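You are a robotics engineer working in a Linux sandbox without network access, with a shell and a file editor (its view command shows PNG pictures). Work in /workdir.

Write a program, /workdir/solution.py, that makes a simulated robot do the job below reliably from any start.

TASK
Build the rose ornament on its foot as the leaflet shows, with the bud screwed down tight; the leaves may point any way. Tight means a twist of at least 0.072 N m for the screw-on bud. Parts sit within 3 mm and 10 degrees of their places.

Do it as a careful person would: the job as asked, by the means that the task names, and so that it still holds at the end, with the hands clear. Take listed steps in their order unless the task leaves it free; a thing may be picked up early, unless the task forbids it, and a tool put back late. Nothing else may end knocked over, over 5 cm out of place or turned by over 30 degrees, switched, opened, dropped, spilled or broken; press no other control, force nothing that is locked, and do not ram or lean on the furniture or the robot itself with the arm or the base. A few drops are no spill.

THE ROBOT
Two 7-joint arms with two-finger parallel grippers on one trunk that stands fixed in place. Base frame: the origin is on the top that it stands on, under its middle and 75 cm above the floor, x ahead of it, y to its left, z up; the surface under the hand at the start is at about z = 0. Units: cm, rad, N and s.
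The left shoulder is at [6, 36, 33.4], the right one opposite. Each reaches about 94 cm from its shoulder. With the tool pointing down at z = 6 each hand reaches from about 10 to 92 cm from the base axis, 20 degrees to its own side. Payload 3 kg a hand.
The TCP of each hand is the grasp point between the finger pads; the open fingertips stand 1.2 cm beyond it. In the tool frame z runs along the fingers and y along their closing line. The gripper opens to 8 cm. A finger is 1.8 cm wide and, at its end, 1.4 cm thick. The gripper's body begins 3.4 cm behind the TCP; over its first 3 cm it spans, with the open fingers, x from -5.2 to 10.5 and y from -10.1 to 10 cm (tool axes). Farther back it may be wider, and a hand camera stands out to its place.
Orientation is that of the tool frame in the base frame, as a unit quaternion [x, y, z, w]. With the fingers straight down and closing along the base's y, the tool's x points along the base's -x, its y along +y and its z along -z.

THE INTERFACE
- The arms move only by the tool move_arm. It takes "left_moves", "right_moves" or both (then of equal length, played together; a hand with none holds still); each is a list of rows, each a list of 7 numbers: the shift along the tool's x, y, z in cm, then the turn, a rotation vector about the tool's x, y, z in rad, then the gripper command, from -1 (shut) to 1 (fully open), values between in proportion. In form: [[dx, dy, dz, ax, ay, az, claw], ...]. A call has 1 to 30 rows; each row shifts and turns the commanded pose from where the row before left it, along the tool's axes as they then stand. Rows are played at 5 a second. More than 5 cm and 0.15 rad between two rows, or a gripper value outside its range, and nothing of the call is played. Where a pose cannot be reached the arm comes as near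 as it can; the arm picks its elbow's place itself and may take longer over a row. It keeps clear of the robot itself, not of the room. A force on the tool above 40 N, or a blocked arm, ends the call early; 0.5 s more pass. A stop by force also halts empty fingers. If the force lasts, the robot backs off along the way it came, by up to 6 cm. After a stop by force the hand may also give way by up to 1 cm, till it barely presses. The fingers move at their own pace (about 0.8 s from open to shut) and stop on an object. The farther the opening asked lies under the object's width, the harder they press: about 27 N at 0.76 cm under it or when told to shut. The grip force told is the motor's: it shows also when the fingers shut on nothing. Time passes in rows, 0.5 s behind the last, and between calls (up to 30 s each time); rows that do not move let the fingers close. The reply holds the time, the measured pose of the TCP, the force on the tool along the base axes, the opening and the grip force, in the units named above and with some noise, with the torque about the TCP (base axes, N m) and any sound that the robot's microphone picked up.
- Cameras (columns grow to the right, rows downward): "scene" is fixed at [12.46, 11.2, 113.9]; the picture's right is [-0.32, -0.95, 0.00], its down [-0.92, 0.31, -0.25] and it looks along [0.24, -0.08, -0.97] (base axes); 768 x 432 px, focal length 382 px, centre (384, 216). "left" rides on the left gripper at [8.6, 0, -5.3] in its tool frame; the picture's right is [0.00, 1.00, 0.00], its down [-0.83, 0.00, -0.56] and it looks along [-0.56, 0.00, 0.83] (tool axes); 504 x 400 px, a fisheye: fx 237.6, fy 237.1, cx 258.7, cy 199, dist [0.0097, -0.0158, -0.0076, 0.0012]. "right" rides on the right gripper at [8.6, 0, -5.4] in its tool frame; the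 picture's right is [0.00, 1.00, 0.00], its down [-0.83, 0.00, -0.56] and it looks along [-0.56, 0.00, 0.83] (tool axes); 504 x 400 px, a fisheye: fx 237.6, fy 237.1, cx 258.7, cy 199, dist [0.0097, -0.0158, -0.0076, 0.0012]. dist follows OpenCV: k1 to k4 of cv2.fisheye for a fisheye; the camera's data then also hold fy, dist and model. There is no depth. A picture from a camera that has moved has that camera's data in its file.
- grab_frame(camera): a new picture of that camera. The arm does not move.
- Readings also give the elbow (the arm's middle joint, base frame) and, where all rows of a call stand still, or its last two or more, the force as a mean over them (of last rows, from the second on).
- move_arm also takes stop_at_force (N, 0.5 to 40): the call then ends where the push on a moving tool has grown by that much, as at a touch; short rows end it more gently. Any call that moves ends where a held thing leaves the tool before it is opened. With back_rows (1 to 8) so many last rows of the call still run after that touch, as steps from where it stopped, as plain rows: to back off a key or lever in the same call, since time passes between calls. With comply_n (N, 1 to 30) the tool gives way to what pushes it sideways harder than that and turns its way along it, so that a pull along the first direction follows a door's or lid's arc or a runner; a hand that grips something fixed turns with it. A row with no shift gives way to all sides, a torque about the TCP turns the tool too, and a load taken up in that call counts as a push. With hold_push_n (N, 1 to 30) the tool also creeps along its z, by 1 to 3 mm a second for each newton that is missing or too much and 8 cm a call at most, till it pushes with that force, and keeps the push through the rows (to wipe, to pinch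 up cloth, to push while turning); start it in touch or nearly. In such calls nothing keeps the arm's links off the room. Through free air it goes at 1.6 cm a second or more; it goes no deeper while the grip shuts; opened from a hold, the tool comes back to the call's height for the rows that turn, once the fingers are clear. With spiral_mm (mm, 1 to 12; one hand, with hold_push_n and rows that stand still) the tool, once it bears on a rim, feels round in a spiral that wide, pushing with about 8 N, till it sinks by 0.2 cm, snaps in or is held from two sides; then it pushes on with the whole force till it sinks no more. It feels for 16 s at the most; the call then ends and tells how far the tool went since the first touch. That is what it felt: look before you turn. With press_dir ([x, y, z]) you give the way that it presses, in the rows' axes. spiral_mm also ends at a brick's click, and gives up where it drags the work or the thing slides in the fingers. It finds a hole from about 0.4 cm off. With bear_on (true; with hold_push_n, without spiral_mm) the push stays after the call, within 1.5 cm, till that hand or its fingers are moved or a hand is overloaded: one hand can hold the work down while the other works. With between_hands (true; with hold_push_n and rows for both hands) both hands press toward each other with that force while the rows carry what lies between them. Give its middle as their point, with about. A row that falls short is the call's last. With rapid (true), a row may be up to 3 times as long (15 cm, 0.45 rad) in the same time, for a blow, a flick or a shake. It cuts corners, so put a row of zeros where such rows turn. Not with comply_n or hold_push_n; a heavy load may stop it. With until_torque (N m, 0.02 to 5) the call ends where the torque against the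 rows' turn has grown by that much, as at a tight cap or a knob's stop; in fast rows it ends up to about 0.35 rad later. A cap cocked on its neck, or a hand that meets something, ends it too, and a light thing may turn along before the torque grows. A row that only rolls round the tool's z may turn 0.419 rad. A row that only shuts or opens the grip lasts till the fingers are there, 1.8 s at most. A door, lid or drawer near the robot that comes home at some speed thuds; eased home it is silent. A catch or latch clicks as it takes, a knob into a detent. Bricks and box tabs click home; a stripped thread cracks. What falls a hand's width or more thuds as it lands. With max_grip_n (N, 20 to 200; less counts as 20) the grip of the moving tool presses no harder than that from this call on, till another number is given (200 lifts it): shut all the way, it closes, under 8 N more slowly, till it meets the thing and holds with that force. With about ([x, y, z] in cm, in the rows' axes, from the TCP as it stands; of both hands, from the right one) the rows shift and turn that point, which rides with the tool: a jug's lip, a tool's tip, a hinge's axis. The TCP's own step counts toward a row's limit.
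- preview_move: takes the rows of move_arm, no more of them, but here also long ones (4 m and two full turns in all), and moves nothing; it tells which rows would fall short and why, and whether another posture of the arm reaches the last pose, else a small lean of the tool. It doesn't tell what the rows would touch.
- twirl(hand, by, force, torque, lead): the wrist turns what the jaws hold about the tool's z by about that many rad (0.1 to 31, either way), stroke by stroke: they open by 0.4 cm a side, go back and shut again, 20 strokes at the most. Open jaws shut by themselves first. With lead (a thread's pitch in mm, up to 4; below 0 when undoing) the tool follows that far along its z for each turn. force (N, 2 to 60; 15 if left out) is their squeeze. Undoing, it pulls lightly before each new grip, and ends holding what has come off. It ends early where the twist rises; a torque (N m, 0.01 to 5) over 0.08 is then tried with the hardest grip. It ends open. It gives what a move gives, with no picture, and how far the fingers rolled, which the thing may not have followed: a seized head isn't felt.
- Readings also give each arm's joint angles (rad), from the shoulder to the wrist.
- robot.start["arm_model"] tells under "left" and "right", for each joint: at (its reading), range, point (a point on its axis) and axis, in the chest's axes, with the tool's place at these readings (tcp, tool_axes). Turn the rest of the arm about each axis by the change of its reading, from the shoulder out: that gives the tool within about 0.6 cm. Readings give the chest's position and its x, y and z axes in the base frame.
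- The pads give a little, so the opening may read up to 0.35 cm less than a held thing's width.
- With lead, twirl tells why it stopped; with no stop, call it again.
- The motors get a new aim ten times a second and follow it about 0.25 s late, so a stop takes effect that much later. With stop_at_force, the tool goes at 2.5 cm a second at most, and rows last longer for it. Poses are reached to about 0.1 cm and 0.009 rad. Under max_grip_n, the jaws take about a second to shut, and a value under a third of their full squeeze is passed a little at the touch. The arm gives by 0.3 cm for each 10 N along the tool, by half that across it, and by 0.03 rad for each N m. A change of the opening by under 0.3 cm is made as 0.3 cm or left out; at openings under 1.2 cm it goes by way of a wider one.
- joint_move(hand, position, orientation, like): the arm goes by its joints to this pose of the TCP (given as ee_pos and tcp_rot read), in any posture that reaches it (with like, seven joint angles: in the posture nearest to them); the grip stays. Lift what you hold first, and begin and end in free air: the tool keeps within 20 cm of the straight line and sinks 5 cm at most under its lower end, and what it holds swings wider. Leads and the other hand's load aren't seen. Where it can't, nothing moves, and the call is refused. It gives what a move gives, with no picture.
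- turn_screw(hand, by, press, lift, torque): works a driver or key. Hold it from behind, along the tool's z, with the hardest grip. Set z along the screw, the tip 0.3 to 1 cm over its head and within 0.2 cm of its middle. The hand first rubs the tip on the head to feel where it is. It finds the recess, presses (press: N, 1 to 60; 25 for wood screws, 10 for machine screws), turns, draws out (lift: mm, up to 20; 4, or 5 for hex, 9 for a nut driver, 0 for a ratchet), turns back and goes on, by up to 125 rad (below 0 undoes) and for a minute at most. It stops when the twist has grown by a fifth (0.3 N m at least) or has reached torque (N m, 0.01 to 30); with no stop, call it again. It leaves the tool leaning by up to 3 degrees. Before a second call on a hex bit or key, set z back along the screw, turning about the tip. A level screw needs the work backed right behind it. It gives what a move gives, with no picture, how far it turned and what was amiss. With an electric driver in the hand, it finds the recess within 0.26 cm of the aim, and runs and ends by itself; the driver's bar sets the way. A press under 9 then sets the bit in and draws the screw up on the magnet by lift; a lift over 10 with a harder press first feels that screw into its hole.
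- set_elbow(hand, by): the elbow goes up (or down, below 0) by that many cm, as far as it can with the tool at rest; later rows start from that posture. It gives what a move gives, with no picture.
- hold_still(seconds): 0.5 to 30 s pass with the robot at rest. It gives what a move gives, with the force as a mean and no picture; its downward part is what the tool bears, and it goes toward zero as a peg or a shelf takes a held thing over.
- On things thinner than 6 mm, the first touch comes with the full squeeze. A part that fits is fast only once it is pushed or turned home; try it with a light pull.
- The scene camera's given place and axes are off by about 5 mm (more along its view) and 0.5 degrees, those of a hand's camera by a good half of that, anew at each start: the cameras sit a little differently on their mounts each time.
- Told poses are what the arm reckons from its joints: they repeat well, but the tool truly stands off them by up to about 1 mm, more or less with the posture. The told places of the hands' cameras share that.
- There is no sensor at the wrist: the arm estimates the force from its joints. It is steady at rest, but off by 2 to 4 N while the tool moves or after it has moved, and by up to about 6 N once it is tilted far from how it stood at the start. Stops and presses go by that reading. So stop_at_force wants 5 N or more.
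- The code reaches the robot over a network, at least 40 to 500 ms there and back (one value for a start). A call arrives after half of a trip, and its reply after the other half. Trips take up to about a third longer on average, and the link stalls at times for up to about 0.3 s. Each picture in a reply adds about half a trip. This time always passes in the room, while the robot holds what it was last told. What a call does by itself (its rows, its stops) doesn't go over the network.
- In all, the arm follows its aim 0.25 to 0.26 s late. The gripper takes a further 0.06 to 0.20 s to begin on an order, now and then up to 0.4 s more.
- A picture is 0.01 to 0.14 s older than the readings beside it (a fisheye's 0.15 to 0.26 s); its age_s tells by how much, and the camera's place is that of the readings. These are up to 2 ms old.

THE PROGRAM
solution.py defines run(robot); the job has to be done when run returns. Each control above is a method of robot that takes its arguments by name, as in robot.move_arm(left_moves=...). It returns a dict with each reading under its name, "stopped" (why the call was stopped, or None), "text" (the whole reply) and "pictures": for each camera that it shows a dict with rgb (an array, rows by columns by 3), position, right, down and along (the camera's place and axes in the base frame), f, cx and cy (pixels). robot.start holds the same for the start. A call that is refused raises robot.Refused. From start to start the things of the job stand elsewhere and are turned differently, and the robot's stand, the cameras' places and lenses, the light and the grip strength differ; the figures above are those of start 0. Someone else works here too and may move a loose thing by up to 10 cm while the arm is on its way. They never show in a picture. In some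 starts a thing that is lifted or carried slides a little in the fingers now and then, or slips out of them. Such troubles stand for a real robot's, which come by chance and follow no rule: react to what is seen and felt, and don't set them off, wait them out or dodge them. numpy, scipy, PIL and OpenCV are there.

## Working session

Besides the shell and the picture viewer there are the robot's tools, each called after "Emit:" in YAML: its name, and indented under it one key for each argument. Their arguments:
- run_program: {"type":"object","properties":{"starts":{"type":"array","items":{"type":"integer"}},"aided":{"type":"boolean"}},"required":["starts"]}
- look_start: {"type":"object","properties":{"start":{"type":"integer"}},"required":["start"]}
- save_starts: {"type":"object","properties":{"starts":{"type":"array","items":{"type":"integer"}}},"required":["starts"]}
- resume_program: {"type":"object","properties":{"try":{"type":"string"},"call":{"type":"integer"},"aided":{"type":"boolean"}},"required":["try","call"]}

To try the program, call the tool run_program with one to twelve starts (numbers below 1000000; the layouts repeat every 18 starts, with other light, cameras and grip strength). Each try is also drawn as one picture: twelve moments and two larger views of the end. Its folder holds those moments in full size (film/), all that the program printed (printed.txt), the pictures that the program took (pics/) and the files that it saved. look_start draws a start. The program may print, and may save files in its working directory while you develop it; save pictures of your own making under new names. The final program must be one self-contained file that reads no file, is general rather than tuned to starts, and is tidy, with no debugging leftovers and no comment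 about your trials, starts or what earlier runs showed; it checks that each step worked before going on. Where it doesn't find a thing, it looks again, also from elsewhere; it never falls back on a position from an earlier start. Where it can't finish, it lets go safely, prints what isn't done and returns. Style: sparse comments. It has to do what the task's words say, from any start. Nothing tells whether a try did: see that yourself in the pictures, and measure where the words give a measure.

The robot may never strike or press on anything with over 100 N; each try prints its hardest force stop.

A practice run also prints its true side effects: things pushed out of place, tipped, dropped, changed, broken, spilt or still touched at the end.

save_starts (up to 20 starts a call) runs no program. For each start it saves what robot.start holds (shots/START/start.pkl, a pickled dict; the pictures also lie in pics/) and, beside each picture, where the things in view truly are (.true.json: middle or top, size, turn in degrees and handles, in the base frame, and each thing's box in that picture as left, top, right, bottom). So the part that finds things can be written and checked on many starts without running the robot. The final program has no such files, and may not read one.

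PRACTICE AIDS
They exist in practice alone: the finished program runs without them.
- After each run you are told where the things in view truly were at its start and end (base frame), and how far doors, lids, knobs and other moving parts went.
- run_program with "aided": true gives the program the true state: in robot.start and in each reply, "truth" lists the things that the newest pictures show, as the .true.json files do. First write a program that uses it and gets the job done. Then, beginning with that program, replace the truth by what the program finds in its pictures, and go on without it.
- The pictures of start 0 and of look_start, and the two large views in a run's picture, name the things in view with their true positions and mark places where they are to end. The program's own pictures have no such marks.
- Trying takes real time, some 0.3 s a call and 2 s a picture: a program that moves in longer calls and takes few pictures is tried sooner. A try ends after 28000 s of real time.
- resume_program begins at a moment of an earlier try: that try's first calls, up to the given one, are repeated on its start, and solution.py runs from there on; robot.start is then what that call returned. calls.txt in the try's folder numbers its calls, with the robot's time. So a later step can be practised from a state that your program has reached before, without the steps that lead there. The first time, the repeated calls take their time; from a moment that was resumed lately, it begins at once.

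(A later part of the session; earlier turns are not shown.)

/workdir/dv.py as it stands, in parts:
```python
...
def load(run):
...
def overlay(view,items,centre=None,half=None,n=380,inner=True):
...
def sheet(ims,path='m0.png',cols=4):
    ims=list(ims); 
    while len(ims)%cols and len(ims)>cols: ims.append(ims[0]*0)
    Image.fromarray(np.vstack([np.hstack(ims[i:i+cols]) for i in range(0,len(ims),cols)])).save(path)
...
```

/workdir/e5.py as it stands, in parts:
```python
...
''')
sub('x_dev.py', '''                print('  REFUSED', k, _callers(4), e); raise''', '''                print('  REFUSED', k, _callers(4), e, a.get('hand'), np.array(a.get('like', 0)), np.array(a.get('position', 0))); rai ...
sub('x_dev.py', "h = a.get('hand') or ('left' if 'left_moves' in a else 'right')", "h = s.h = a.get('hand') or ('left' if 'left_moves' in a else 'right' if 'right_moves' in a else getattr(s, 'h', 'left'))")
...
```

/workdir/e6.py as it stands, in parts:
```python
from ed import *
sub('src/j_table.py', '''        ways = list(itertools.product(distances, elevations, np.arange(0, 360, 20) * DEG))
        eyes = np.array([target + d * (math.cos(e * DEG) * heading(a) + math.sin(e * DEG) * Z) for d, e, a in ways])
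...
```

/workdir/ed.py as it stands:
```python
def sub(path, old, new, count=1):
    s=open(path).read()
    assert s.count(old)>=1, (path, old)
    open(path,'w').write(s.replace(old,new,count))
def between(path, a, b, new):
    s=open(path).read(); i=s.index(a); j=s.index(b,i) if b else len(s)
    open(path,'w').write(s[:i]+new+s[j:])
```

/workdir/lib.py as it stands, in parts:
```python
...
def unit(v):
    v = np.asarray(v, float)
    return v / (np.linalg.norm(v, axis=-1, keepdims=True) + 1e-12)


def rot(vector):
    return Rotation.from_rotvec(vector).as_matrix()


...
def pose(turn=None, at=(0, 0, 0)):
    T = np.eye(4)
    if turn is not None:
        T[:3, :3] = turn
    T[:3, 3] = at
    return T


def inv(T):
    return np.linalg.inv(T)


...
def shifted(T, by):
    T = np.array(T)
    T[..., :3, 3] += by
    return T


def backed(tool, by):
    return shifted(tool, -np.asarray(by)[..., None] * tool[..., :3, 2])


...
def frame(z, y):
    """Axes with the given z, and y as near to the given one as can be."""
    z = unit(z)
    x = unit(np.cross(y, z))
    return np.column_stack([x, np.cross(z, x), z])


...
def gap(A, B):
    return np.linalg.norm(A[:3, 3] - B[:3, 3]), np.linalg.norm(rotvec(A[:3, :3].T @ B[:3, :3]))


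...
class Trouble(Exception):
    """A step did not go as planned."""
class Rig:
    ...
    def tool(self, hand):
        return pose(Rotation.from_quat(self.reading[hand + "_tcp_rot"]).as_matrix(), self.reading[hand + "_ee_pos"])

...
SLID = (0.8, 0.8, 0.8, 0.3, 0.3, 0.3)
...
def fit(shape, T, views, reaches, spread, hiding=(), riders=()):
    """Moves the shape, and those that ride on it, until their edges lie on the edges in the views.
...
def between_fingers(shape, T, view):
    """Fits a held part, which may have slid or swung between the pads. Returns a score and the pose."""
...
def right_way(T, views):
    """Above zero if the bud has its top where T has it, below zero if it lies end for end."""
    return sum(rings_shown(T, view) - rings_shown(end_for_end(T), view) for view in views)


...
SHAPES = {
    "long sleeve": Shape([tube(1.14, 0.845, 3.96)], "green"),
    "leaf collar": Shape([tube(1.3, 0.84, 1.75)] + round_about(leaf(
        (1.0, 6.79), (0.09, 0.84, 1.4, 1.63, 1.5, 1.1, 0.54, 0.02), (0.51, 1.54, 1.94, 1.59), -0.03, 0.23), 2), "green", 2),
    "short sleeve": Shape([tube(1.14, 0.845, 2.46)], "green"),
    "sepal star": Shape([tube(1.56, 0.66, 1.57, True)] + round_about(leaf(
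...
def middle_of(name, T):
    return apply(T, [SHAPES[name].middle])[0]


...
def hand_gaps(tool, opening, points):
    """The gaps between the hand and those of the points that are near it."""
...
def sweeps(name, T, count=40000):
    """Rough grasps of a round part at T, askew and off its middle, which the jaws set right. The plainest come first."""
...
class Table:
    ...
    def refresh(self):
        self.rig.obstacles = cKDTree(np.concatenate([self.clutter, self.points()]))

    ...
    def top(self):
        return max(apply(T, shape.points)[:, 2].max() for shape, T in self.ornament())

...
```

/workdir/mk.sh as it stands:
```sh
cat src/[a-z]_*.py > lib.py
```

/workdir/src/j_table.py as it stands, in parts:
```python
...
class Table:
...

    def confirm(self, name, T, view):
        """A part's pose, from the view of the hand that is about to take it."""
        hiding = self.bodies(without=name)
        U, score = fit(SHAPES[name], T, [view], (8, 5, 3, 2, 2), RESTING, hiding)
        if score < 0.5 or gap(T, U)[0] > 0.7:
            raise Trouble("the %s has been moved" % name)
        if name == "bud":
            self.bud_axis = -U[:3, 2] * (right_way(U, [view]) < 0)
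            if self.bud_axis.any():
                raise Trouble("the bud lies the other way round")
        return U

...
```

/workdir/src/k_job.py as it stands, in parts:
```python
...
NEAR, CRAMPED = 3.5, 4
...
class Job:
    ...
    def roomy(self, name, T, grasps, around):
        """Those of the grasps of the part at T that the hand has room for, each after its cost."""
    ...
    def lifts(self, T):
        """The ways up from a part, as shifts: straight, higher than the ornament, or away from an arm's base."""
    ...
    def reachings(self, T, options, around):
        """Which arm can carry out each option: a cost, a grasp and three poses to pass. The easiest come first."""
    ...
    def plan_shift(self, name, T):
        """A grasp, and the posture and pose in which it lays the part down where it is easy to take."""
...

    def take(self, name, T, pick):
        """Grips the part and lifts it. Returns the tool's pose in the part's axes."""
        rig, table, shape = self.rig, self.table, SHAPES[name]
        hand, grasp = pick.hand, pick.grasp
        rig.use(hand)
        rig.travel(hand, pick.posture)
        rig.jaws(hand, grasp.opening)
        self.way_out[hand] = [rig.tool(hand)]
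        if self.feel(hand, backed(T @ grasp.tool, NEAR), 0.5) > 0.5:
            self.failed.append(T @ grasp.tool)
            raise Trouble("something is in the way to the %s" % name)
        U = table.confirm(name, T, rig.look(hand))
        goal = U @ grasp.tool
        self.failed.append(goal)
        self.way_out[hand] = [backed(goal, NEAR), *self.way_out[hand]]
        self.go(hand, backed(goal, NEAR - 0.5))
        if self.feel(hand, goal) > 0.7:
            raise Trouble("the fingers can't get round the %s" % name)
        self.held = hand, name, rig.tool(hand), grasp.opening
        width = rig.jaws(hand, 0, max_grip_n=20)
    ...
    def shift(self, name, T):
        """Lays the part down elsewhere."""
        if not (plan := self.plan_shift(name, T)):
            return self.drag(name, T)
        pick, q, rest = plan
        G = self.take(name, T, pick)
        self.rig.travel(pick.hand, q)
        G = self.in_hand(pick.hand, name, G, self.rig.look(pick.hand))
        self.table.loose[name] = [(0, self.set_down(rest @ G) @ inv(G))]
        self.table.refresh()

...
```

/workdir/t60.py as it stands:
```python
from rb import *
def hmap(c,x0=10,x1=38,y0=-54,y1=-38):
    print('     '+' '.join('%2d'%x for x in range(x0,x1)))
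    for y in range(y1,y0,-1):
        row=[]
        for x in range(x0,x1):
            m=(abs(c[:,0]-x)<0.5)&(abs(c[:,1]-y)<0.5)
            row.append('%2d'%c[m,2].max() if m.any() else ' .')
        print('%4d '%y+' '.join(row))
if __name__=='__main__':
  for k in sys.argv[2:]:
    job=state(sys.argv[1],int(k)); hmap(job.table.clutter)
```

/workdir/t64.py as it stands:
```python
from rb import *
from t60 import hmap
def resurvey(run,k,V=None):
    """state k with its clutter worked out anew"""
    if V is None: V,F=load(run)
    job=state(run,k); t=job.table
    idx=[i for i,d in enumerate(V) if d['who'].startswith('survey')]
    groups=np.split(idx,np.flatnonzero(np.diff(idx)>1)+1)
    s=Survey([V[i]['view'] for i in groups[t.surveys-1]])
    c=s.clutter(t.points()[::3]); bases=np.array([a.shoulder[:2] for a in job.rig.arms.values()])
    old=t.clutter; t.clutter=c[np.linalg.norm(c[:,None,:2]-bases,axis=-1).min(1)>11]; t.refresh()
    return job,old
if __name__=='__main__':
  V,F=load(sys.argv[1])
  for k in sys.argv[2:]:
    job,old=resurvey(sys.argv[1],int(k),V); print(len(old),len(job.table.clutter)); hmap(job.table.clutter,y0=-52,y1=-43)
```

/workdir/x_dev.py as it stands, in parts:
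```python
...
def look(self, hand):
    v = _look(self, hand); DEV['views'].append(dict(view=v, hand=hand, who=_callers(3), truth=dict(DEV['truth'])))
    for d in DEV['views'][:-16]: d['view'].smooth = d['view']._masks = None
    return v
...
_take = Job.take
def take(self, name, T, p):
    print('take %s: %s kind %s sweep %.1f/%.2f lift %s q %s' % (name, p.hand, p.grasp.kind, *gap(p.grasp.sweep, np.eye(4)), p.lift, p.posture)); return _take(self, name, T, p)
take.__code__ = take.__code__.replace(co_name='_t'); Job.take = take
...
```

```bash
cd /workdir; python3 - <<'E'
from ed import *
between('src/k_job.py','    def lifts(','    def reachings(','''    def lifts(self, T):
        """The ways up from a part, as shifts: straight, higher than the ornament, or away from an arm's base."""
        up, high = (max(2, z - T[2, 3]) * Z for z in (11, self.table.top() + 4))
        if T[2, 3] > 6:
            return [high]
        away = min((T[:3, 3] - arm.shoulder for arm in self.rig.arms.values()), key=np.linalg.norm) * [1, 1, 0]
        asides = [rot(turn * Z) @ unit(away) for turn in (0, 0.9, -0.9) if np.linalg.norm(away) < 28]
        return [up, high] + [up + 9 * aside for aside in asides] + [up + 5 * Z + 4 * aside for aside in asides]

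''')
E
./mk.sh; cat > t65.py <<'E'
from t64 import *
import time
run,k,fi=sys.argv[1],int(sys.argv[2]),int(sys.argv[3])
V,F=load(run); who,name,T,ids,sc=F[fi]
job=resurvey(run,k,V)[0]; t=job.table; rig=job.rig
if abs(T[2,2])<0.7: T=pose(frame(T[:3, 2], np.cross(T[:3, 2], Z)), T[:3, 3])
t.loose[name]=[(0,T)]; t.refresh(); job.failed=[]
around=t.around(name,T)
t0=time.time()
r=list(itertools.islice(job.roomy(name,T,sweeps(name,T),around),80))
out='%s %s %s: %s axis %s roomy %d (%.0fs)\n'%(run,k,fi,middle_of(name,T),T[:3,2],len(r),time.time()-t0)
options = [(cost, grasp, [backed(T @ grasp.tool, NEAR), T @ grasp.tool, shifted(T @ grasp.tool, 1.5 * Z)]) for cost,grasp in r]
p=job.reachings(T,options,around)
out+='  picks %d\n'%len(p)
for c,q in p[:3]:
    g=q.grasp; W=T@g.tool; out+='   %.1f %s lift %s at %s x %s y %s z %s op %.1f ped %.2f in %.0f\n'%(c,q.hand,q.lift,W[:3,3],W[:3,0],W[:3,1],W[:3,2],g.opening,hand_gaps(W,g.opening,around[0]).min(),np.maximum(0,0.5-hand_gaps(W,g.opening,around[1])).sum())
t0=time.time()
p=job.plan_shift(name,T); out+='  shift %s %.0fs'%(p and '%s %s rest %s %s'%(p[0].hand,p[0].grasp.kind,middle_of(name,p[2]),p[2][:3,2]),time.time()-t0)
print(out)
E
export OMP_NUM_THREADS=1 OPENBLAS_NUM_THREADS=1; for a in "3 96" "5 123"; do python3 t65.py 032_start100 $a & done; wait;  for a in "2 83" "4 109"; do python3 t65.py 032_start100 $a & done; wait; grep -an "inspect<add bud\|best_rest<inspect bud\|^recover" runs/032_start100/log.txt | cut -c1-100 | tail -12;  grep -an "inspect<add bud\|best_rest<inspect bud\|^recover" runs/031_start82/log.txt | cut -c1-130 | tail -22
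```

```text
032_start100 3 96: [ 23.79 -42.29   2.51] axis [-0.43  0.9   0.  ] roomy 24 (20s)
  picks 0
  shift () 22s
032_start100 5 123: [ 23.72 -42.36   2.42] axis [-0.37  0.92  0.1 ] roomy 21 (17s)
  picks 6
   8.5 left lift [ 3.61  1.71 13.9 ] at [ 25.1  -40.53   3.16] x [-0.24  0.97 -0.04] y [ 0.96  0.23 -0.13] z [-0.12 -0.07 -0.99] op 8.0 ped 0.48 in 1
   8.8 left lift [ 3.59 -1.76 13.9 ] at [ 24.95 -40.03   3.26] x [-0.27  0.96 -0.08] y [ 0.96  0.25 -0.15] z [-0.12 -0.12 -0.99] op 8.0 ped 0.20 in 0
   9.2 left lift [ 3.61  1.71 13.9 ] at [ 24.63 -39.29   3.35] x [-0.54  0.84 -0.01] y [ 0.83  0.53 -0.18] z [-0.15 -0.1  -0.98] op 8.0 ped 0.52 in 1
  shift left sweep rest [32.   34.    1.62] [ 0.93  0.37 -0.  ] 50s
032_start100 4 109: [ 23.75 -42.34   2.46] axis [-0.36  0.93  0.11] roomy 80 (16s)
  picks 1
   10.9 left lift [ 3.61  1.72 13.89] at [ 25.81 -43.39   2.83] x [-0.12 -0.78  0.61] y [-0.99  0.17  0.02] z [-0.12 -0.6  -0.79] op 8.0 ped 0.27 in 4
  shift left sweep rest [ 44.   -22.     1.62] [-0.92  0.4  -0.  ] 43s
032_start100 2 83: [ 23.77 -42.25   2.5 ] axis [-0.37  0.92  0.11] roomy 80 (18s)
  picks 14
   6.3 left lift [ 3.6  -1.74 13.83] at [ 25.64 -41.86   3.2 ] x [-0.21  0.96 -0.2 ] y [ 0.97  0.19 -0.12] z [-0.08 -0.22 -0.97] op 8.0 ped 0.58 in 1
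   6.9 left lift [ 3.6   1.74 13.83] at [ 25.03 -41.7    3.2 ] x [-0.26  0.96 -0.14] y [ 0.96  0.24 -0.14] z [-0.1  -0.17 -0.98] op 7.2 ped 0.36 in 1
   7.3 left lift [ 3.6  -1.74 13.83] at [ 25.77 -41.96   3.13] x [-0.26  0.94 -0.23] y [ 0.97  0.24 -0.1 ] z [-0.04 -0.24 -0.97] op 8.0 ped 0.31 in 1
  shift left sweep rest [ 44.   -22.     1.62] [ 0.39  0.92 -0.  ] 45s
167:   fit#108 best_rest<inspect bud v[102, 103] 0.90 moved 0.45/10.0 err [-0.07 -0.12 -0.06] tilt 9
168:   fit#109 inspect<add bud v[102, 103] 0.89 moved 0.05/0.3 err [-0.15  0.06 -0.04] tilt 84/87
173:recover []  t=0 call 524 cpu 441
187:   fit#121 best_rest<inspect bud v[111, 112] 0.89 moved 0.41/8.2 err [-0.1  -0.14 -0.09] tilt 96
188:   fit#122 best_rest<inspect bud v[111, 112] 0.20 moved 0.76/22.9 err [-0.03 -1.61  1.59] tilt 1
189:   fit#123 inspect<add bud v[111, 112] 0.87 moved 0.05/0.1 err [-0.18  0.04 -0.08] tilt 84/87
194:recover []  t=0 call 569 cpu 558
208:   fit#135 best_rest<inspect bud v[122, 123] 0.87 moved 0.35/5.6 err [-0.1  -0.13 -0.12] tilt 94
209:   fit#136 inspect<add bud v[122, 123] 0.86 moved 0.08/0.4 err [-0.19  0.08 -0.1 ] tilt 86/87
214:recover []  t=0 call 621 cpu 684
228:   fit#148 best_rest<inspect bud v[134, 135] 0.87 moved 0.25/2.5 err [ 0.09 -0.17  0.01] tilt 90
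229:   fit#149 inspect<add bud v[134, 135] 0.82 moved 0.04/0.1 err [0.01 0.   0.01] tilt 90/87
1:recover []  t=3 call 2 cpu 0
11:recover []  t=0 call 57 cpu 16
131:   fit#93 best_rest<inspect bud v[68, 69] 0.85 moved 0.36/6.3 err [ 0.02 -0.06 -0.13] tilt 95/87
142:recover []  t=0 call 363 cpu 67
156:   fit#110 best_rest<inspect bud v[81, 82] 0.88 moved 0.25/11.9 err [ 0.01 -0.08 -0.23] tilt 93/87
171:   fit#113 best_rest<inspect bud v[83, 84] 0.00 moved 0.84/3.5 err [ 6.09  7.39 -0.88] tilt 90/89
173:recover []  t=0 call 437 cpu 99
186:   fit#124 best_rest<inspect bud v[93, 94] 0.85 moved 0.28/4.3 err [ 0.08 -0.02 -0.13] tilt 92/89
201:   fit#127 best_rest<inspect bud v[95, 96] 0.00 moved 0.12/2.1 err [1.71 8.88 0.02] tilt 90/89
203:recover []  t=0 call 503 cpu 131
217:   fit#139 best_rest<inspect bud v[107, 108] 0.85 moved 0.28/5.2 err [ 0.07 -0.02 -0.13] tilt 92/89
218:   fit#140 best_rest<inspect bud v[107, 108] 0.19 moved 1.03/14.3 err [ 1.01 -0.74  2.18] tilt 14/89
232:   fit#143 best_rest<inspect bud v[109, 110] 0.00 moved 0.23/4.1 err [1.54 8.96 0.02] tilt 90/89
234:recover []  t=0 call 573 cpu 166
248:   fit#155 best_rest<inspect bud v[118, 119] 0.88 moved 0.43/0.1 err [0.26 0.07 0.01] tilt 90/89
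262:   fit#158 best_rest<inspect bud v[120, 121] 0.89 moved 0.26/3.9 err [ 0.01 -0.01 -0.18] tilt 93/89
276:   fit#161 best_rest<inspect bud v[122, 123] 0.00 moved 0.77/3.3 err [ 5.89  5.43 -0.88] tilt 90/89
278:recover []  t=0 call 647 cpu 231
```

```bash
cd /workdir; python3 - <<'E'
from ed import *
sub('src/j_table.py','''    def confirm(self, name, T, view):''','''    def confirm(self, name, T, view, either_way):''')
sub('src/j_table.py','''        if name == "bud":
            self.bud_axis = -U[:3, 2] * (right_way(U, [view]) < 0)
            if self.bud_axis.any():
                raise Trouble("the bud lies the other way round")
''','''        if name == "bud":
            self.bud_axis = -U[:3, 2] * (not either_way and right_way(U, [view]) < 0)
            if self.bud_axis.any():
                raise Trouble("the bud lies the other way round")
''')
sub('src/k_job.py','def take(self, name, T, pick):','def take(self, name, T, pick, either_way=False):')
sub('src/k_job.py','table.confirm(name, T, rig.look(hand))','table.confirm(name, T, rig.look(hand), either_way)')
sub('src/k_job.py','''        G = self.take(name, T, pick)
        self.rig.travel''','''        G = self.take(name, T, pick, either_way=True)
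        self.rig.travel''')
sub('x_dev.py','def take(self, name, T, p):','def take(self, name, T, p, **k):')
sub('x_dev.py','return _take(self, name, T, p)','return _take(self, name, T, p, **k)')
E
./mk.sh; for s in 76 81 88; do echo == $s; grep -a -B7 "short sleeve is not where" runs/032_start$s/log.txt | cut -c1-170; done; echo; sed -n 92,160p runs/032_start86/log.txt | cut -c1-170 | grep -av "measure_foot\|find_foot"
```

```text
== 76
   fit#20 on_stem<add leaf collar v[27] 0.11 moved 0.04/1.0 err [-0.04  0.03  0.03] tilt 0/0
add ['short sleeve']  t=0 call 155 cpu 34
   fit#21 best_rest<inspect short sleeve v[28, 29] 0.21 moved 0.50/8.9 err [-18.18  82.41   0.04] tilt 90/90
   fit#22 best_rest<inspect short sleeve v[28, 29] 0.21 moved 0.69/1.3 err [-18.54  82.54   0.04] tilt 90/90
   fit#23 best_rest<inspect short sleeve v[28, 29] 0.21 moved 0.38/10.1 err [-18.35  82.32   0.04] tilt 90/90
   fit#24 best_rest<inspect short sleeve v[28, 29] 0.22 moved 0.50/7.9 err [-18.29  82.28   0.04] tilt 90/90
   fit#25 best_rest<inspect short sleeve v[28, 29] 0.17 moved 0.62/13.3 err [-18.32  82.18   0.13] tilt 0/90
Trouble: the short sleeve is not where it was seen
== 81
   fit#17 on_stem<add leaf collar v[22] 0.18 moved 0.04/0.8 err [0.09 0.03 0.02] tilt 0/0
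   fit#18 on_stem<add leaf collar v[22] 0.10 moved 0.05/3.0 err [0.09 0.03 0.04] tilt 0/0
add ['short sleeve']  t=0 call 105 cpu 23
   fit#19 best_rest<inspect short sleeve v[23, 24] 0.29 moved 0.20/0.1 err [-15.46  84.25  -1.06] tilt 90/0
   fit#20 best_rest<inspect short sleeve v[23, 24] 0.24 moved 1.55/27.1 err [-15.69  84.81   0.14] tilt 88/0
   fit#21 best_rest<inspect short sleeve v[23, 24] 0.32 moved 0.92/0.4 err [-15.43  84.61  -0.16] tilt 90/0
   fit#22 best_rest<inspect short sleeve v[23, 24] 0.32 moved 1.14/26.8 err [-15.63  84.48   0.24] tilt 81/0
Trouble: the short sleeve is not where it was seen
== 88
   fit#20 on_stem<add leaf collar v[27] 0.22 moved 0.04/0.2 err [-0.02 -0.04 -0.05] tilt 0/0
add ['short sleeve']  t=0 call 136 cpu 38
   fit#21 best_rest<inspect short sleeve v[28, 29] 0.22 moved 0.37/12.6 err [-7.92 87.12 -0.97] tilt 0/0
   fit#22 best_rest<inspect short sleeve v[28, 29] 0.23 moved 0.48/3.7 err [-7.87 87.74 -1.06] tilt 90/0
   fit#23 best_rest<inspect short sleeve v[28, 29] 0.23 moved 0.52/0.5 err [-8.18 87.62 -1.06] tilt 90/0
   fit#24 best_rest<inspect short sleeve v[28, 29] 0.24 moved 0.30/12.4 err [-7.96 87.44 -1.06] tilt 90/0
   fit#25 best_rest<inspect short sleeve v[28, 29] 0.23 moved 1.04/5.7 err [-8.12 87.52 -0.16] tilt 90/0
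Trouble: the short sleeve is not where it was seen

thread ['left', 'small cup']  t=443 call 258 cpu 39
   fit#62 fit_ornament<foot_shift foot v[52] 0.74 moved 0.05/0.0 err [-0.02  0.1  -0.  ] tilt 0/0 dyaw -0
   fit#63 on_stem<add small cup v[52] 0.00 moved 0.00/0.0 err [-0.07 -0.01 -0.  ] tilt 0/0 dyaw -0
   fit#64 fit_ornament<foot_shift foot v[53] 0.72 moved 0.09/0.0 err [ 0.01 -0.02 -0.  ] tilt 0/0 dyaw -0
   fit#65 on_stem<add small cup v[52, 53] 0.71 moved 0.03/0.3 err [-0.08 -0.    0.03] tilt 0/0 dyaw 0
add ['bud']  t=0 call 268 cpu 40
   fit#66 best_rest<inspect bud v[54, 55] 0.86 moved 0.27/0.5 err [-0.    0.06 -0.15] tilt 90/89
shift ['bud']  t=0 call 275 cpu 42
plan_shift ['bud']  t=0 call 275 cpu 42
  -> left ends rest [30.42 38.72  1.62] axis [ 0.5  -0.86 -0.  ]
take bud: left kind ends sweep 0.0/0.00 lift [0.   0.   8.67] q [ 1.19  0.6  -0.05  1.87 -0.13  0.23  0.23]
   fit#67 confirm<take bud v[56] 0.59 moved 0.17/0.5 err [ 0.02 -0.09 -0.14] tilt 90/89
  call 283 move_arm play<jaws<take<shift [ 35.73 -30.82   2.68] F[0.6, 1.3, 0.1] M[-0.13, 0.05, 0.31] w6.19  []
  call 295 move_arm play<line<feel<set_down [31.96 35.95  2.77] F[0.7, 1.1, 1.8] M[-0.17, 0.03, 0.18] w6.18 stopped in row 8 (left hand): the force on the tool changed by
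  call 296 move_arm play<line<feel<set_down [31.97 35.96  2.76] F[0.1, 0.7, 3.6] M[-0.18, -0.06, -0.09] w6.18 stopped in row 2 (left hand): the force on the tool changed 
add ['bud']  t=531 call 298 cpu 64
   fit#68 best_rest<inspect bud v[59, 60] 0.84 moved 0.33/2.2 err [ 0.04 -0.12 -0.11] tilt 89/89
take bud: right kind (4.5, 70) sweep 0.0/0.00 lift [4.78 7.63 8.78] q [ 1.12  1.16  0.01  0.77  0.3   1.04 -1.07]
   fit#69 confirm<take bud v[61] 0.80 moved 0.06/0.2 err [ 0.04 -0.07 -0.11] tilt 89/89
  call 325 move_arm play<jaws<take<add [32.89 34.73  2.66] F[-0.5, -0.9, 2.0] M[-0.07, -0.14, 0.27] w3.02  []
   fit#70 fit_ornament<foot_shift foot v[63] 0.60 moved 0.13/0.0 err [ 0.04 -0.05  0.  ] tilt 0/0 dyaw 0
thread ['right', 'bud']  t=596 call 334 cpu 68
  call 336 move_arm play<line<feel<thread [26.63 -1.18 22.1 ] F[-1.0, -0.1, 2.7] M[0.21, -0.23, 0.64] w3.02 stopped in row 3 (right hand): the force on the tool changed b
  call 341 move_arm play<line<feel<thread [26.71 -0.88 21.98] F[0.1, 0.6, 3.7] M[0.18, -0.26, 0.6] w3.02 stopped in row 3 (right hand): the force on the tool changed by a
  call 342 move_arm play<line<feel<thread [26.71 -0.86 21.98] F[0.2, 1.1, 3.5] M[0.15, -0.18, 0.56] w3.02 stopped in row 3 (right hand): the force on the tool changed by 
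  call 347 move_arm play<line<feel<thread [26.82 -1.05 21.96] F[-1.0, -0.7, 1.9] M[0.14, -0.27, 0.44] w3.02 stopped in row 4 (right hand): the force on the tool changed b
  call 348 move_arm play<line<feel<thread [26.82 -1.02 21.95] F[-1.4, -1.0, 3.3] M[0.17, -0.36, 0.46] w3.02 stopped in row 3 (right hand): the force on the tool changed b
  call 353 move_arm play<line<feel<thread [26.97 -0.75 21.98] F[-0.4, 0.1, 1.0] M[-0.1, -0.07, 0.36] w3.02 stopped in row 5 (right hand): the force on the tool changed by
  call 354 move_arm play<line<feel<thread [26.99 -0.74 21.98] F[-1.6, -0.3, 1.0] M[0.08, -0.11, 0.4] w3.02 stopped in row 3 (right hand): the force on the tool changed by
  call 359 move_arm play<line<feel<thread [26.66 -0.93 21.98] F[-0.8, 1.3, 2.2] M[-0.04, -0.2, 0.47] w3.02 stopped in row 4 (right hand): the force on the tool changed by
  call 360 move_arm play<line<feel<thread [26.67 -0.92 21.98] F[-0.5, 1.1, 2.1] M[-0.08, -0.13, 0.46] w3.02 stopped in row 3 (right hand): the force on the tool changed b
  call 365 move_arm play<line<feel<thread [26.97 -0.99 21.96] F[-0.6, -0.9, 2.7] M[-0.08, -0.26, 0.36] w3.02 stopped in row 4 (right hand): the force on the tool changed 
  call 366 move_arm play<line<feel<thread [26.98 -0.98 21.97] F[-1.1, -0.3, 2.4] M[-0.15, -0.22, 0.35] w3.02 stopped in row 3 (right hand): the force on the tool changed 
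  call 371 move_arm play<line<feel<thread [26.89 -0.68 21.99] F[-1.7, -0.3, 1.9] M[0.02, -0.15, 0.41] w3.02 stopped in row 4 (right hand): the force on the tool changed b
  call 372 move_arm play<line<feel<thread [26.89 -0.68 21.99] F[-1.5, 0.3, 2.1] M[0.05, -0.07, 0.47] w3.02 stopped in row 2 (right hand): the force on the tool changed by
  call 377 move_arm play<line<feel<thread [26.66 -1.12 21.97] F[-0.9, 0.2, 1.5] M[-0.12, -0.13, 0.49] w3.02 stopped in row 4 (right hand): the force on the tool changed b
  call 378 move_arm play<line<feel<thread [26.67 -1.09 21.96] F[-1.2, 0.2, 1.8] M[-0.07, -0.17, 0.48] w3.02 stopped in row 3 (right hand): the force on the tool changed b
  call 383 move_arm play<line<feel<thread [27.08 -0.76 21.99] F[-0.3, 0.2, 0.9] M[-0.08, -0.12, 0.49] w3.02 stopped in row 4 (right hand): the force on the tool changed b
  call 384 move_arm play<line<feel<thread [27.07 -0.77 21.99] F[-0.3, 0.6, 2.1] M[-0.03, -0.09, 0.47] w3.02 stopped in row 3 (right hand): the force on the tool changed b
  call 389 move_arm play<line<feel<thread [26.58 -0.78 21.98] F[-0.5, 0.1, 3.8] M[0.05, -0.25, 0.39] w3.02 stopped in row 4 (right hand): the force on the tool changed by
  call 390 move_arm play<line<feel<thread [26.58 -0.77 21.98] F[-0.4, -0.3, 3.9] M[0.2, -0.33, 0.42] w3.02 stopped in row 2 (right hand): the force on the tool changed by
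  call 395 move_arm play<line<feel<thread [26.95 -1.15 21.95] F[-1.0, -0.9, 1.7] M[-0.1, -0.28, 0.44] w3.02 stopped in row 5 (right hand): the force on the tool changed b
  call 396 move_arm play<line<feel<thread [26.95 -1.14 21.95] F[-1.4, 0.2, 1.4] M[-0.18, -0.4, 0.55] w3.02 stopped in row 2 (right hand): the force on the tool changed by
  call 401 move_arm play<line<feel<thread [26.95 -0.62 22.  ] F[-0.2, 0.5, 1.8] M[0.01, -0.11, 0.39] w3.02 stopped in row 4 (right hand): the force on the tool changed by
  call 402 move_arm play<line<feel<thread [26.95 -0.61 22.  ] F[-0.8, -0.3, 1.4] M[0.0, -0.06, 0.41] w3.02 stopped in row 2 (right hand): the force on the tool changed by
  call 407 move_arm play<line<feel<thread [26.52 -1.06 21.97] F[-0.5, -0.5, 1.9] M[0.06, -0.18, 0.35] w3.02 stopped in row 4 (right hand): the force on the tool changed b
  call 408 move_arm play<line<feel<thread [26.53 -1.04 21.98] F[-1.0, -0.5, 2.4] M[0.15, -0.31, 0.46] w3.02 stopped in row 3 (right hand): the force on the tool changed b
  call 413 move_arm play<line<feel<thread [27.11 -0.99 21.97] F[-1.0, -0.2, 2.2] M[-0.05, -0.18, 0.41] w3.02 stopped in row 4 (right hand): the force on the tool changed 
  call 414 move_arm play<line<feel<thread [27.12 -0.97 21.97] F[-1.0, 0.0, 2.1] M[0.07, -0.17, 0.4] w3.02 stopped in row 3 (right hand): the force on the tool changed by 
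  call 419 move_arm play<line<feel<thread [26.6  -0.54 21.99] F[-1.3, -0.1, 2.7] M[0.09, -0.23, 0.47] w3.02 stopped in row 4 (right hand): the force on the tool changed b
  call 420 move_arm play<line<feel<thread [26.63 -0.55 22.  ] F[-2.1, 0.1, 2.1] M[-0.13, -0.25, 0.48] w3.02 stopped in row 2 (right hand): the force on the tool changed b
  call 425 move_arm play<line<feel<thread [26.72 -1.29 21.94] F[-1.1, -0.1, 1.2] M[0.02, -0.18, 0.51] w3.02 stopped in row 4 (right hand): the force on the tool changed b
  call 426 move_arm play<line<feel<thread [26.73 -1.28 21.94] F[-0.9, 0.1, 1.1] M[-0.08, -0.18, 0.43] w3.02 stopped in row 3 (right hand): the force on the tool changed b
  call 431 move_arm play<line<feel<thread [27.16 -0.66 21.98] F[-1.4, -0.6, 1.8] M[-0.05, -0.2, 0.46] w3.02 stopped in row 4 (right hand): the force on the tool changed b
  call 432 move_arm play<line<feel<thread [27.17 -0.65 21.97] F[-1.2, -1.4, 1.6] M[0.24, -0.18, 0.37] w3.02 stopped in row 3 (right hand): the force on the tool changed b
  call 437 move_arm play<line<feel<thread [26.35 -0.94 21.97] F[-0.3, -0.4, 2.6] M[0.07, -0.09, 0.49] w3.02 stopped in row 4 (right hand): the force on the tool changed b
  call 438 move_arm play<line<feel<thread [26.36 -0.93 21.97] F[0.2, 0.0, 2.6] M[0.07, -0.05, 0.35] w3.02 stopped in row 2 (right hand): the force on the tool changed by 
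  call 443 move_arm play<line<feel<thread [27.05 -1.24 21.55] F[-2.0, 2.1, 3.0] M[0.3, -0.45, 0.41] w3.04 stopped in row 5 (right hand): the force on the tool changed by 
  call 444 move_arm play<line<feel<thread [27.04 -1.21 21.54] F[-1.9, 1.8, 2.4] M[0.26, -0.48, 0.41] w3.04 stopped in row 2 (right hand): the force on the tool changed by
   fit#71 fit_ornament<foot_shift foot v[82] 0.76 moved 0.38/0.0 err [ 0.04  0.02 -0.  ] tilt 0/0 dyaw 0
   fit#72 on_stem<add bud v[82] 0.74 moved 0.54/0.1 err [ 0.26 -0.3  -0.14] tilt 0/0
   fit#73 on_stem<add bud v[82] 0.74 moved 0.14/0.5 err [ 0.26 -0.3  -0.09] tilt 0/0
screw []  t=0 call 449 cpu 71
   fit#74 fit_ornament<foot_shift foot v[83] 0.77 moved 0.37/0.0 err [ 0.03 -0.01 -0.  ] tilt 0/0 dyaw 0
  call 456 twirl screw<step<run<run [26.81 -1.19 21.48] F[-1.3, 0.0, 0.9] M[-0.09, -0.15, 0.2] w4.78  ['fingers rolled: 13.998']
  call 457 twirl screw<step<run<run [26.73 -1.3  21.35] F[-1.1, -0.1, 0.2] M[0.04, -0.16, 0.25] w4.76  ['fingers rolled: 13.998']
  call 458 twirl screw<step<run<run [26.82 -1.18 21.21] F[-1.0, -0.3, 0.7] M[-0.09, -0.21, 0.18] w4.76 the twist at the wrist rose to the torque asked for ['fingers rolle
  call 462 move_arm play<jaws<tighten<screw [26.83 -1.4  21.39] F[-3.1, -0.8, 0.9] M[0.07, -0.13, 0.15] w3.0  []
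  call 464 move_arm play<tighten<screw<step [26.96 -1.25 21.36] F[-4.1, -0.8, 1.9] M[-0.04, -0.22, 0.31] w3.0 stopped in row 10 (right hand): the torque grew by the amoun
```

```bash
cd /workdir; cat t49.py; cat > t66.py <<'E'
from rb import *
V,F=load(sys.argv[1]); fi=int(sys.argv[2]); U=F[fi][2]; name=F[fi][1]; sh=SHAPES[name]
i0=F[fi][3][0]
near=V[i0]['view'].tool
G=inv(U)@backed(near,-NEAR); ims=[]
for i in range(i0+1,i0+int(sys.argv[3])):
    v=V[i]['view']; s,T=between_fingers(sh,v.tool@inv(G),v); G2=inv(T)@v.tool
    tr=V[i]['truth'].get(name)
    print(i,V[i]['who'],'%.2f'%s,'moved',np.round(gap(G,G2),2),'mid',middle_of(name,T),'axis',T[:3,2],'truth',tr and (tr['centre'],tr['tilt'],tr['yaw']), 'G',G2[:3,3],G2[:3,2])
    G=G2; ims.append(overlay(v,[(sh,T)],middle_of(name,T),sh.radius*1.15+0.7))
sheet(ims)
E
python3 t66.py 032_start86 69 5
```

```text
from dv import *
import time
from multiprocessing import Pool
def rel(name,T,v,tr):
    t=tr.get(name)
    if t is None: return np.zeros(3),''
    sh=SHAPES[name]; c=middle_of(name,T)
    if sh.fold:
        R=rot(t['yaw']*DEG*Z); p=apply(T,sh.points)@R; c=R@((p.min(0)+p.max(0))/2) if t['tilt']<3 else c
    return (c-t['centre'])@v.tool[:3,:3],'t%.0f/%s'%(math.degrees(angle_between(T[:3,2],Z)),t['tilt'])
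def one(run):
    V,F=load(run); out=[]; last={}; seen=set()
    for k,(who,name,T,vs,sc) in enumerate(F):
        if who.startswith('in_hand') and vs[0] not in seen and vs[0]>=0:
            seen.add(vs[0]); v=V[vs[0]]['view']
            if 'thread' in who: continue
            E=T if 'take' in who else v.tool@inv(last[name]); t0=time.time()
            a,A=between_fingers(SHAPES[name],E,v); e,tt=rel(name,A,v,V[vs[0]]['truth'])
            out.append((name,a,e,'%s #%d %s %s %.2f(%.2f/%.1f) %s %s %.1fs'%(run[-7:],k,name[:5],who[8:12],a,gap(A,E)[0],math.degrees(gap(A,E)[1]),e,tt,time.time()-t0),who[8:12]))
            last[name]=inv(A)@v.tool
    return out
if __name__=='__main__':
    runs=[r[5:] for r in sorted(glob.glob('runs/031*')+glob.glob('runs/028*'))]
    with Pool(2) as P: R=sum(P.map(one,runs),[])
    for n,a,e,s,w in R:
        if a<0.7 or np.linalg.norm(e)>0.27: print(s)
    for n in SEAT:
        r=[x for x in R if x[0]==n]; e=np.array([x[2] for x in r if x[4]=='put_'])
        print(n,np.percentile([x[1] for x in r],[0,10,50]),e.mean(0),e.std(0))
62 take<add<step 0.81 moved [0.07 0.01] mid [36.95 43.65 12.47] axis [ 0.48 -0.88  0.03] truth ([36.9, 43.7, 12.7], 89, 30.0) G [0.36 0.02 4.71] [-0.94 -0.   -0.35]
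63 put_on<add<step 0.64 moved [0.54 0.07] mid [29.06  2.22 28.05] axis [-0.04 -0.04  1.  ] truth ([28.7, 1.8, 27.8], 6, 10.0) G [0.03 0.01 4.28] [-0.96  0.   -0.29]
64 thread<put_on<add 0.69 moved [0.42 0.16] mid [26.31 -1.66 21.06] axis [0.08 0.14 0.99] truth ([26.3, -1.6, 21.0], 9, 10.0) G [ 0.34 -0.    4.55] [-0.9  -0.   -0.44]
65 thread<put_on<add 0.75 moved [0.08 0.11] mid [26.31 -1.3  21.11] axis [0.15 0.12 0.98] truth ([26.4, -1.2, 21.0], 7, 10.0) G [ 0.32 -0.05  4.49] [-0.84 -0.01 -0.54]
```

View /workdir/m0.png

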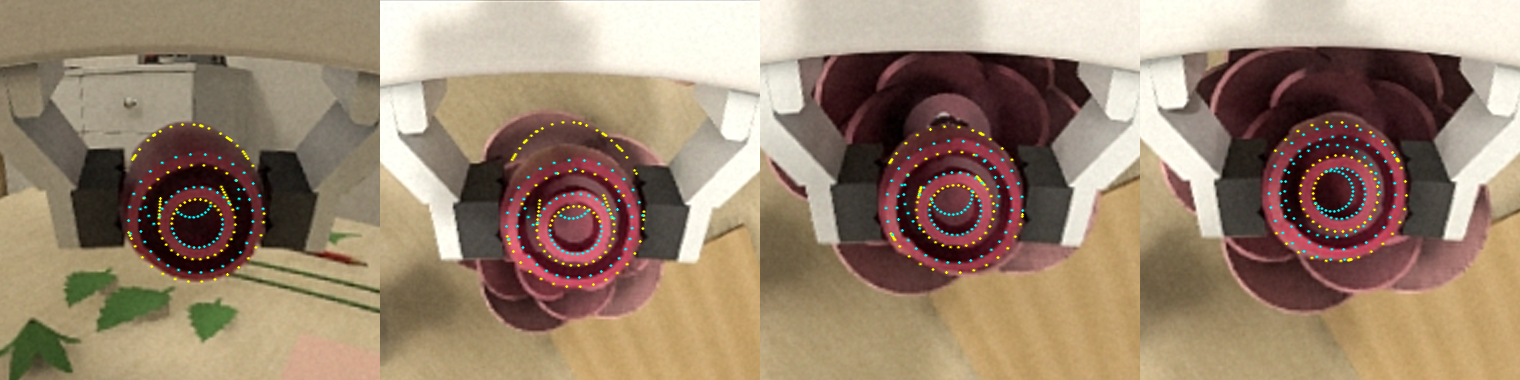

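```bash
cd /workdir; cat > t67.py <<'E'
from rb import *
V,F=load(sys.argv[1]); fi=int(sys.argv[2]); U=F[fi][2]; name=F[fi][1]; sh=SHAPES[name]
i0=F[fi][3][0]
near=V[i0]['view'].tool
G=inv(U)@backed(near,-NEAR); ims=[]
v=V[i0+1]['view']; s,T=between_fingers(sh,v.tool@inv(G),v); G=inv(T)@v.tool
v=V[i0+2]['view']; T=v.tool@inv(G); print(V[i0+2]['truth'][name],middle_of(name,T),T[:3,2])
R=[]
for x, z, swing in itertools.product((0, -0.6, 0.6), (0, -0.8, 0.8), (0, -0.1,0.1,-0.2, 0.2)):
    start = v.tool @ pose(rot(swing * Y), (x, 0, z)) @ inv(v.tool) @ T
    for reaches in ((9,5,3,2,2),(5,3,2,2)):
        W,sc=fit(sh,start,[v],reaches,SLID); R.append((sc,x,z,swing,len(reaches),W))
R.sort(key=first,reverse=True)
for sc,x,z,sw,n,W in R[:25]:
    print('%.2f'%sc,x,z,sw,n,np.round(gap(T,W),2),middle_of(name,W),W[:3,2],'bottom',W[:3,3])
sheet([overlay(v,[(sh,r[-1])],middle_of(name,T),sh.radius*1.15+0.7) for r in R[:16:4]])
E
python3 t67.py 032_start86 69; grep -ah "^take bud" runs/03*/log.txt | cut -c1-50 | sed 's/sweep [0-9].*//' | awk '{$3="";print}' | sort | uniq -c
```

```text
{'name': 'screw-on bud', 'centre': [28.7, 1.8, 27.8], 'size': [3.2, 3.2, 6.2], 'yaw': 10.0, 'tilt': 6, 'foot_top_z': [24.5, 31.1]} [28.82  1.88 27.63] [0.01 0.01 1.  ]
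0.80 0 0 0.1 4 [0.6  0.12] [28.73  1.72 27.8 ] [0.06 0.12 0.99] bottom [28.54  1.34 24.68]
0.73 0 -0.8 0 5 [0.75 0.07] [29.06  2.22 28.05] [-0.04 -0.04  1.  ] bottom [29.18  2.33 24.91]
0.72 0 0 0.2 4 [0.88 0.17] [28.65  1.62 27.85] [0.09 0.15 0.98] bottom [28.37  1.13 24.75]
0.71 0.6 -0.8 -0.1 5 [0.91 0.08] [29.03  2.31 28.16] [-0.04 -0.06  1.  ] bottom [29.15  2.49 25.02]
0.71 0.6 0 0.2 4 [1.8  0.29] [28.56  1.31 28.42] [0.13 0.27 0.95] bottom [28.15  0.45 25.42]
0.70 0.6 -0.8 0.2 5 [0.87 0.16] [28.67  1.68 28.04] [0.09 0.14 0.99] bottom [28.39  1.22 24.94]
0.69 0.6 -0.8 0 5 [0.76 0.06] [29.04  2.21 28.12] [-0.04 -0.02  1.  ] bottom [29.17  2.28 24.98]
0.69 0.6 -0.8 -0.1 4 [1.06 0.11] [29.07  2.37 28.19] [-0.04 -0.08  1.  ] bottom [29.21  2.63 25.06]
0.68 0 0 0.1 5 [0.82 0.15] [28.64  1.66 27.87] [0.09 0.14 0.99] bottom [28.35  1.23 24.76]
0.67 0 -0.8 -0.1 5 [1.16 0.13] [29.09  2.43 28.17] [-0.05 -0.11  0.99] bottom [29.24  2.76 25.04]
0.63 -0.6 0 0.2 5 [0.89 0.12] [28.51  1.58 27.21] [0.12 0.07 0.99] bottom [28.15  1.37 24.09]
0.63 0 -0.8 0.1 5 [0.9  0.03] [29.01  2.28 28.37] [ 0.01 -0.01  1.  ] bottom [28.98  2.33 25.22]
0.62 -0.6 0.8 0.1 5 [1.09 0.13] [28.66  1.28 27.04] [-0.06  0.12  0.99] bottom [28.85  0.91 23.92]
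0.62 0.6 0.8 -0.2 4 [0.3  0.19] [28.39  1.4  27.86] [-0.14 -0.12  0.98] bottom [28.82  1.77 24.77]
0.62 -0.6 0 0.1 5 [0.61 0.04] [28.71  1.67 27.13] [0.05 0.03 1.  ] bottom [28.56  1.59 23.98]
0.62 0.6 0 -0.1 4 [0.34 0.06] [28.71  1.67 27.96] [-0.02 -0.04  1.  ] bottom [28.76  1.81 24.81]
0.61 -0.6 0 0 4 [0.61 0.03] [28.91  1.99 27.06] [ 0.01 -0.02  1.  ] bottom [28.89  2.04 23.91]
0.61 0 -0.8 0.2 4 [0.49 0.14] [29.06  2.22 28.07] [0.07 0.14 0.99] bottom [28.83  1.79 24.96]
0.61 0.6 0.8 0 4 [0.89 0.03] [28.25  1.24 28.01] [ 0.01 -0.02  1.  ] bottom [28.2   1.3  24.86]
0.61 0.6 -0.8 0 4 [1.1  0.04] [29.04  2.35 28.52] [-0.02 -0.02  1.  ] bottom [29.1   2.4  25.38]
0.61 0.6 0 -0.2 5 [0.76 0.16] [28.68  1.98 28.06] [-0.02 -0.15  0.99] bottom [28.73  2.43 24.94]
0.61 0.6 0 0.1 5 [0.79 0.11] [28.68  1.56 28.03] [0.01 0.12 0.99] bottom [28.65  1.2  24.9 ]
0.61 0.6 0.8 0.1 5 [1.51 0.15] [28.04  1.19 27.79] [0.07 0.15 0.99] bottom [27.81  0.72 24.68]
0.61 0.6 0 0.2 5 [1.46 0.23] [28.55  1.42 28.33] [0.06 0.23 0.97] bottom [28.37  0.69 25.27]
0.60 0 0 0.2 5 [1.02 0.19] [28.64  1.53 27.82] [0.1  0.18 0.98] bottom [28.34  0.97 24.73]
      2 take bud:  kind (2.4, 130)
      1 take bud:  kind (3.2, -70)
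     11 take bud:  kind (3.2, -90)
      4 take bud:  kind (3.2, 90)
      1 take bud:  kind (4.2, 60)
     19 take bud:  kind (4.5, 70)
      1 take bud:  kind (4.6, -45)
      3 take bud:  kind ends
      4 take bud:  kind sweep
```

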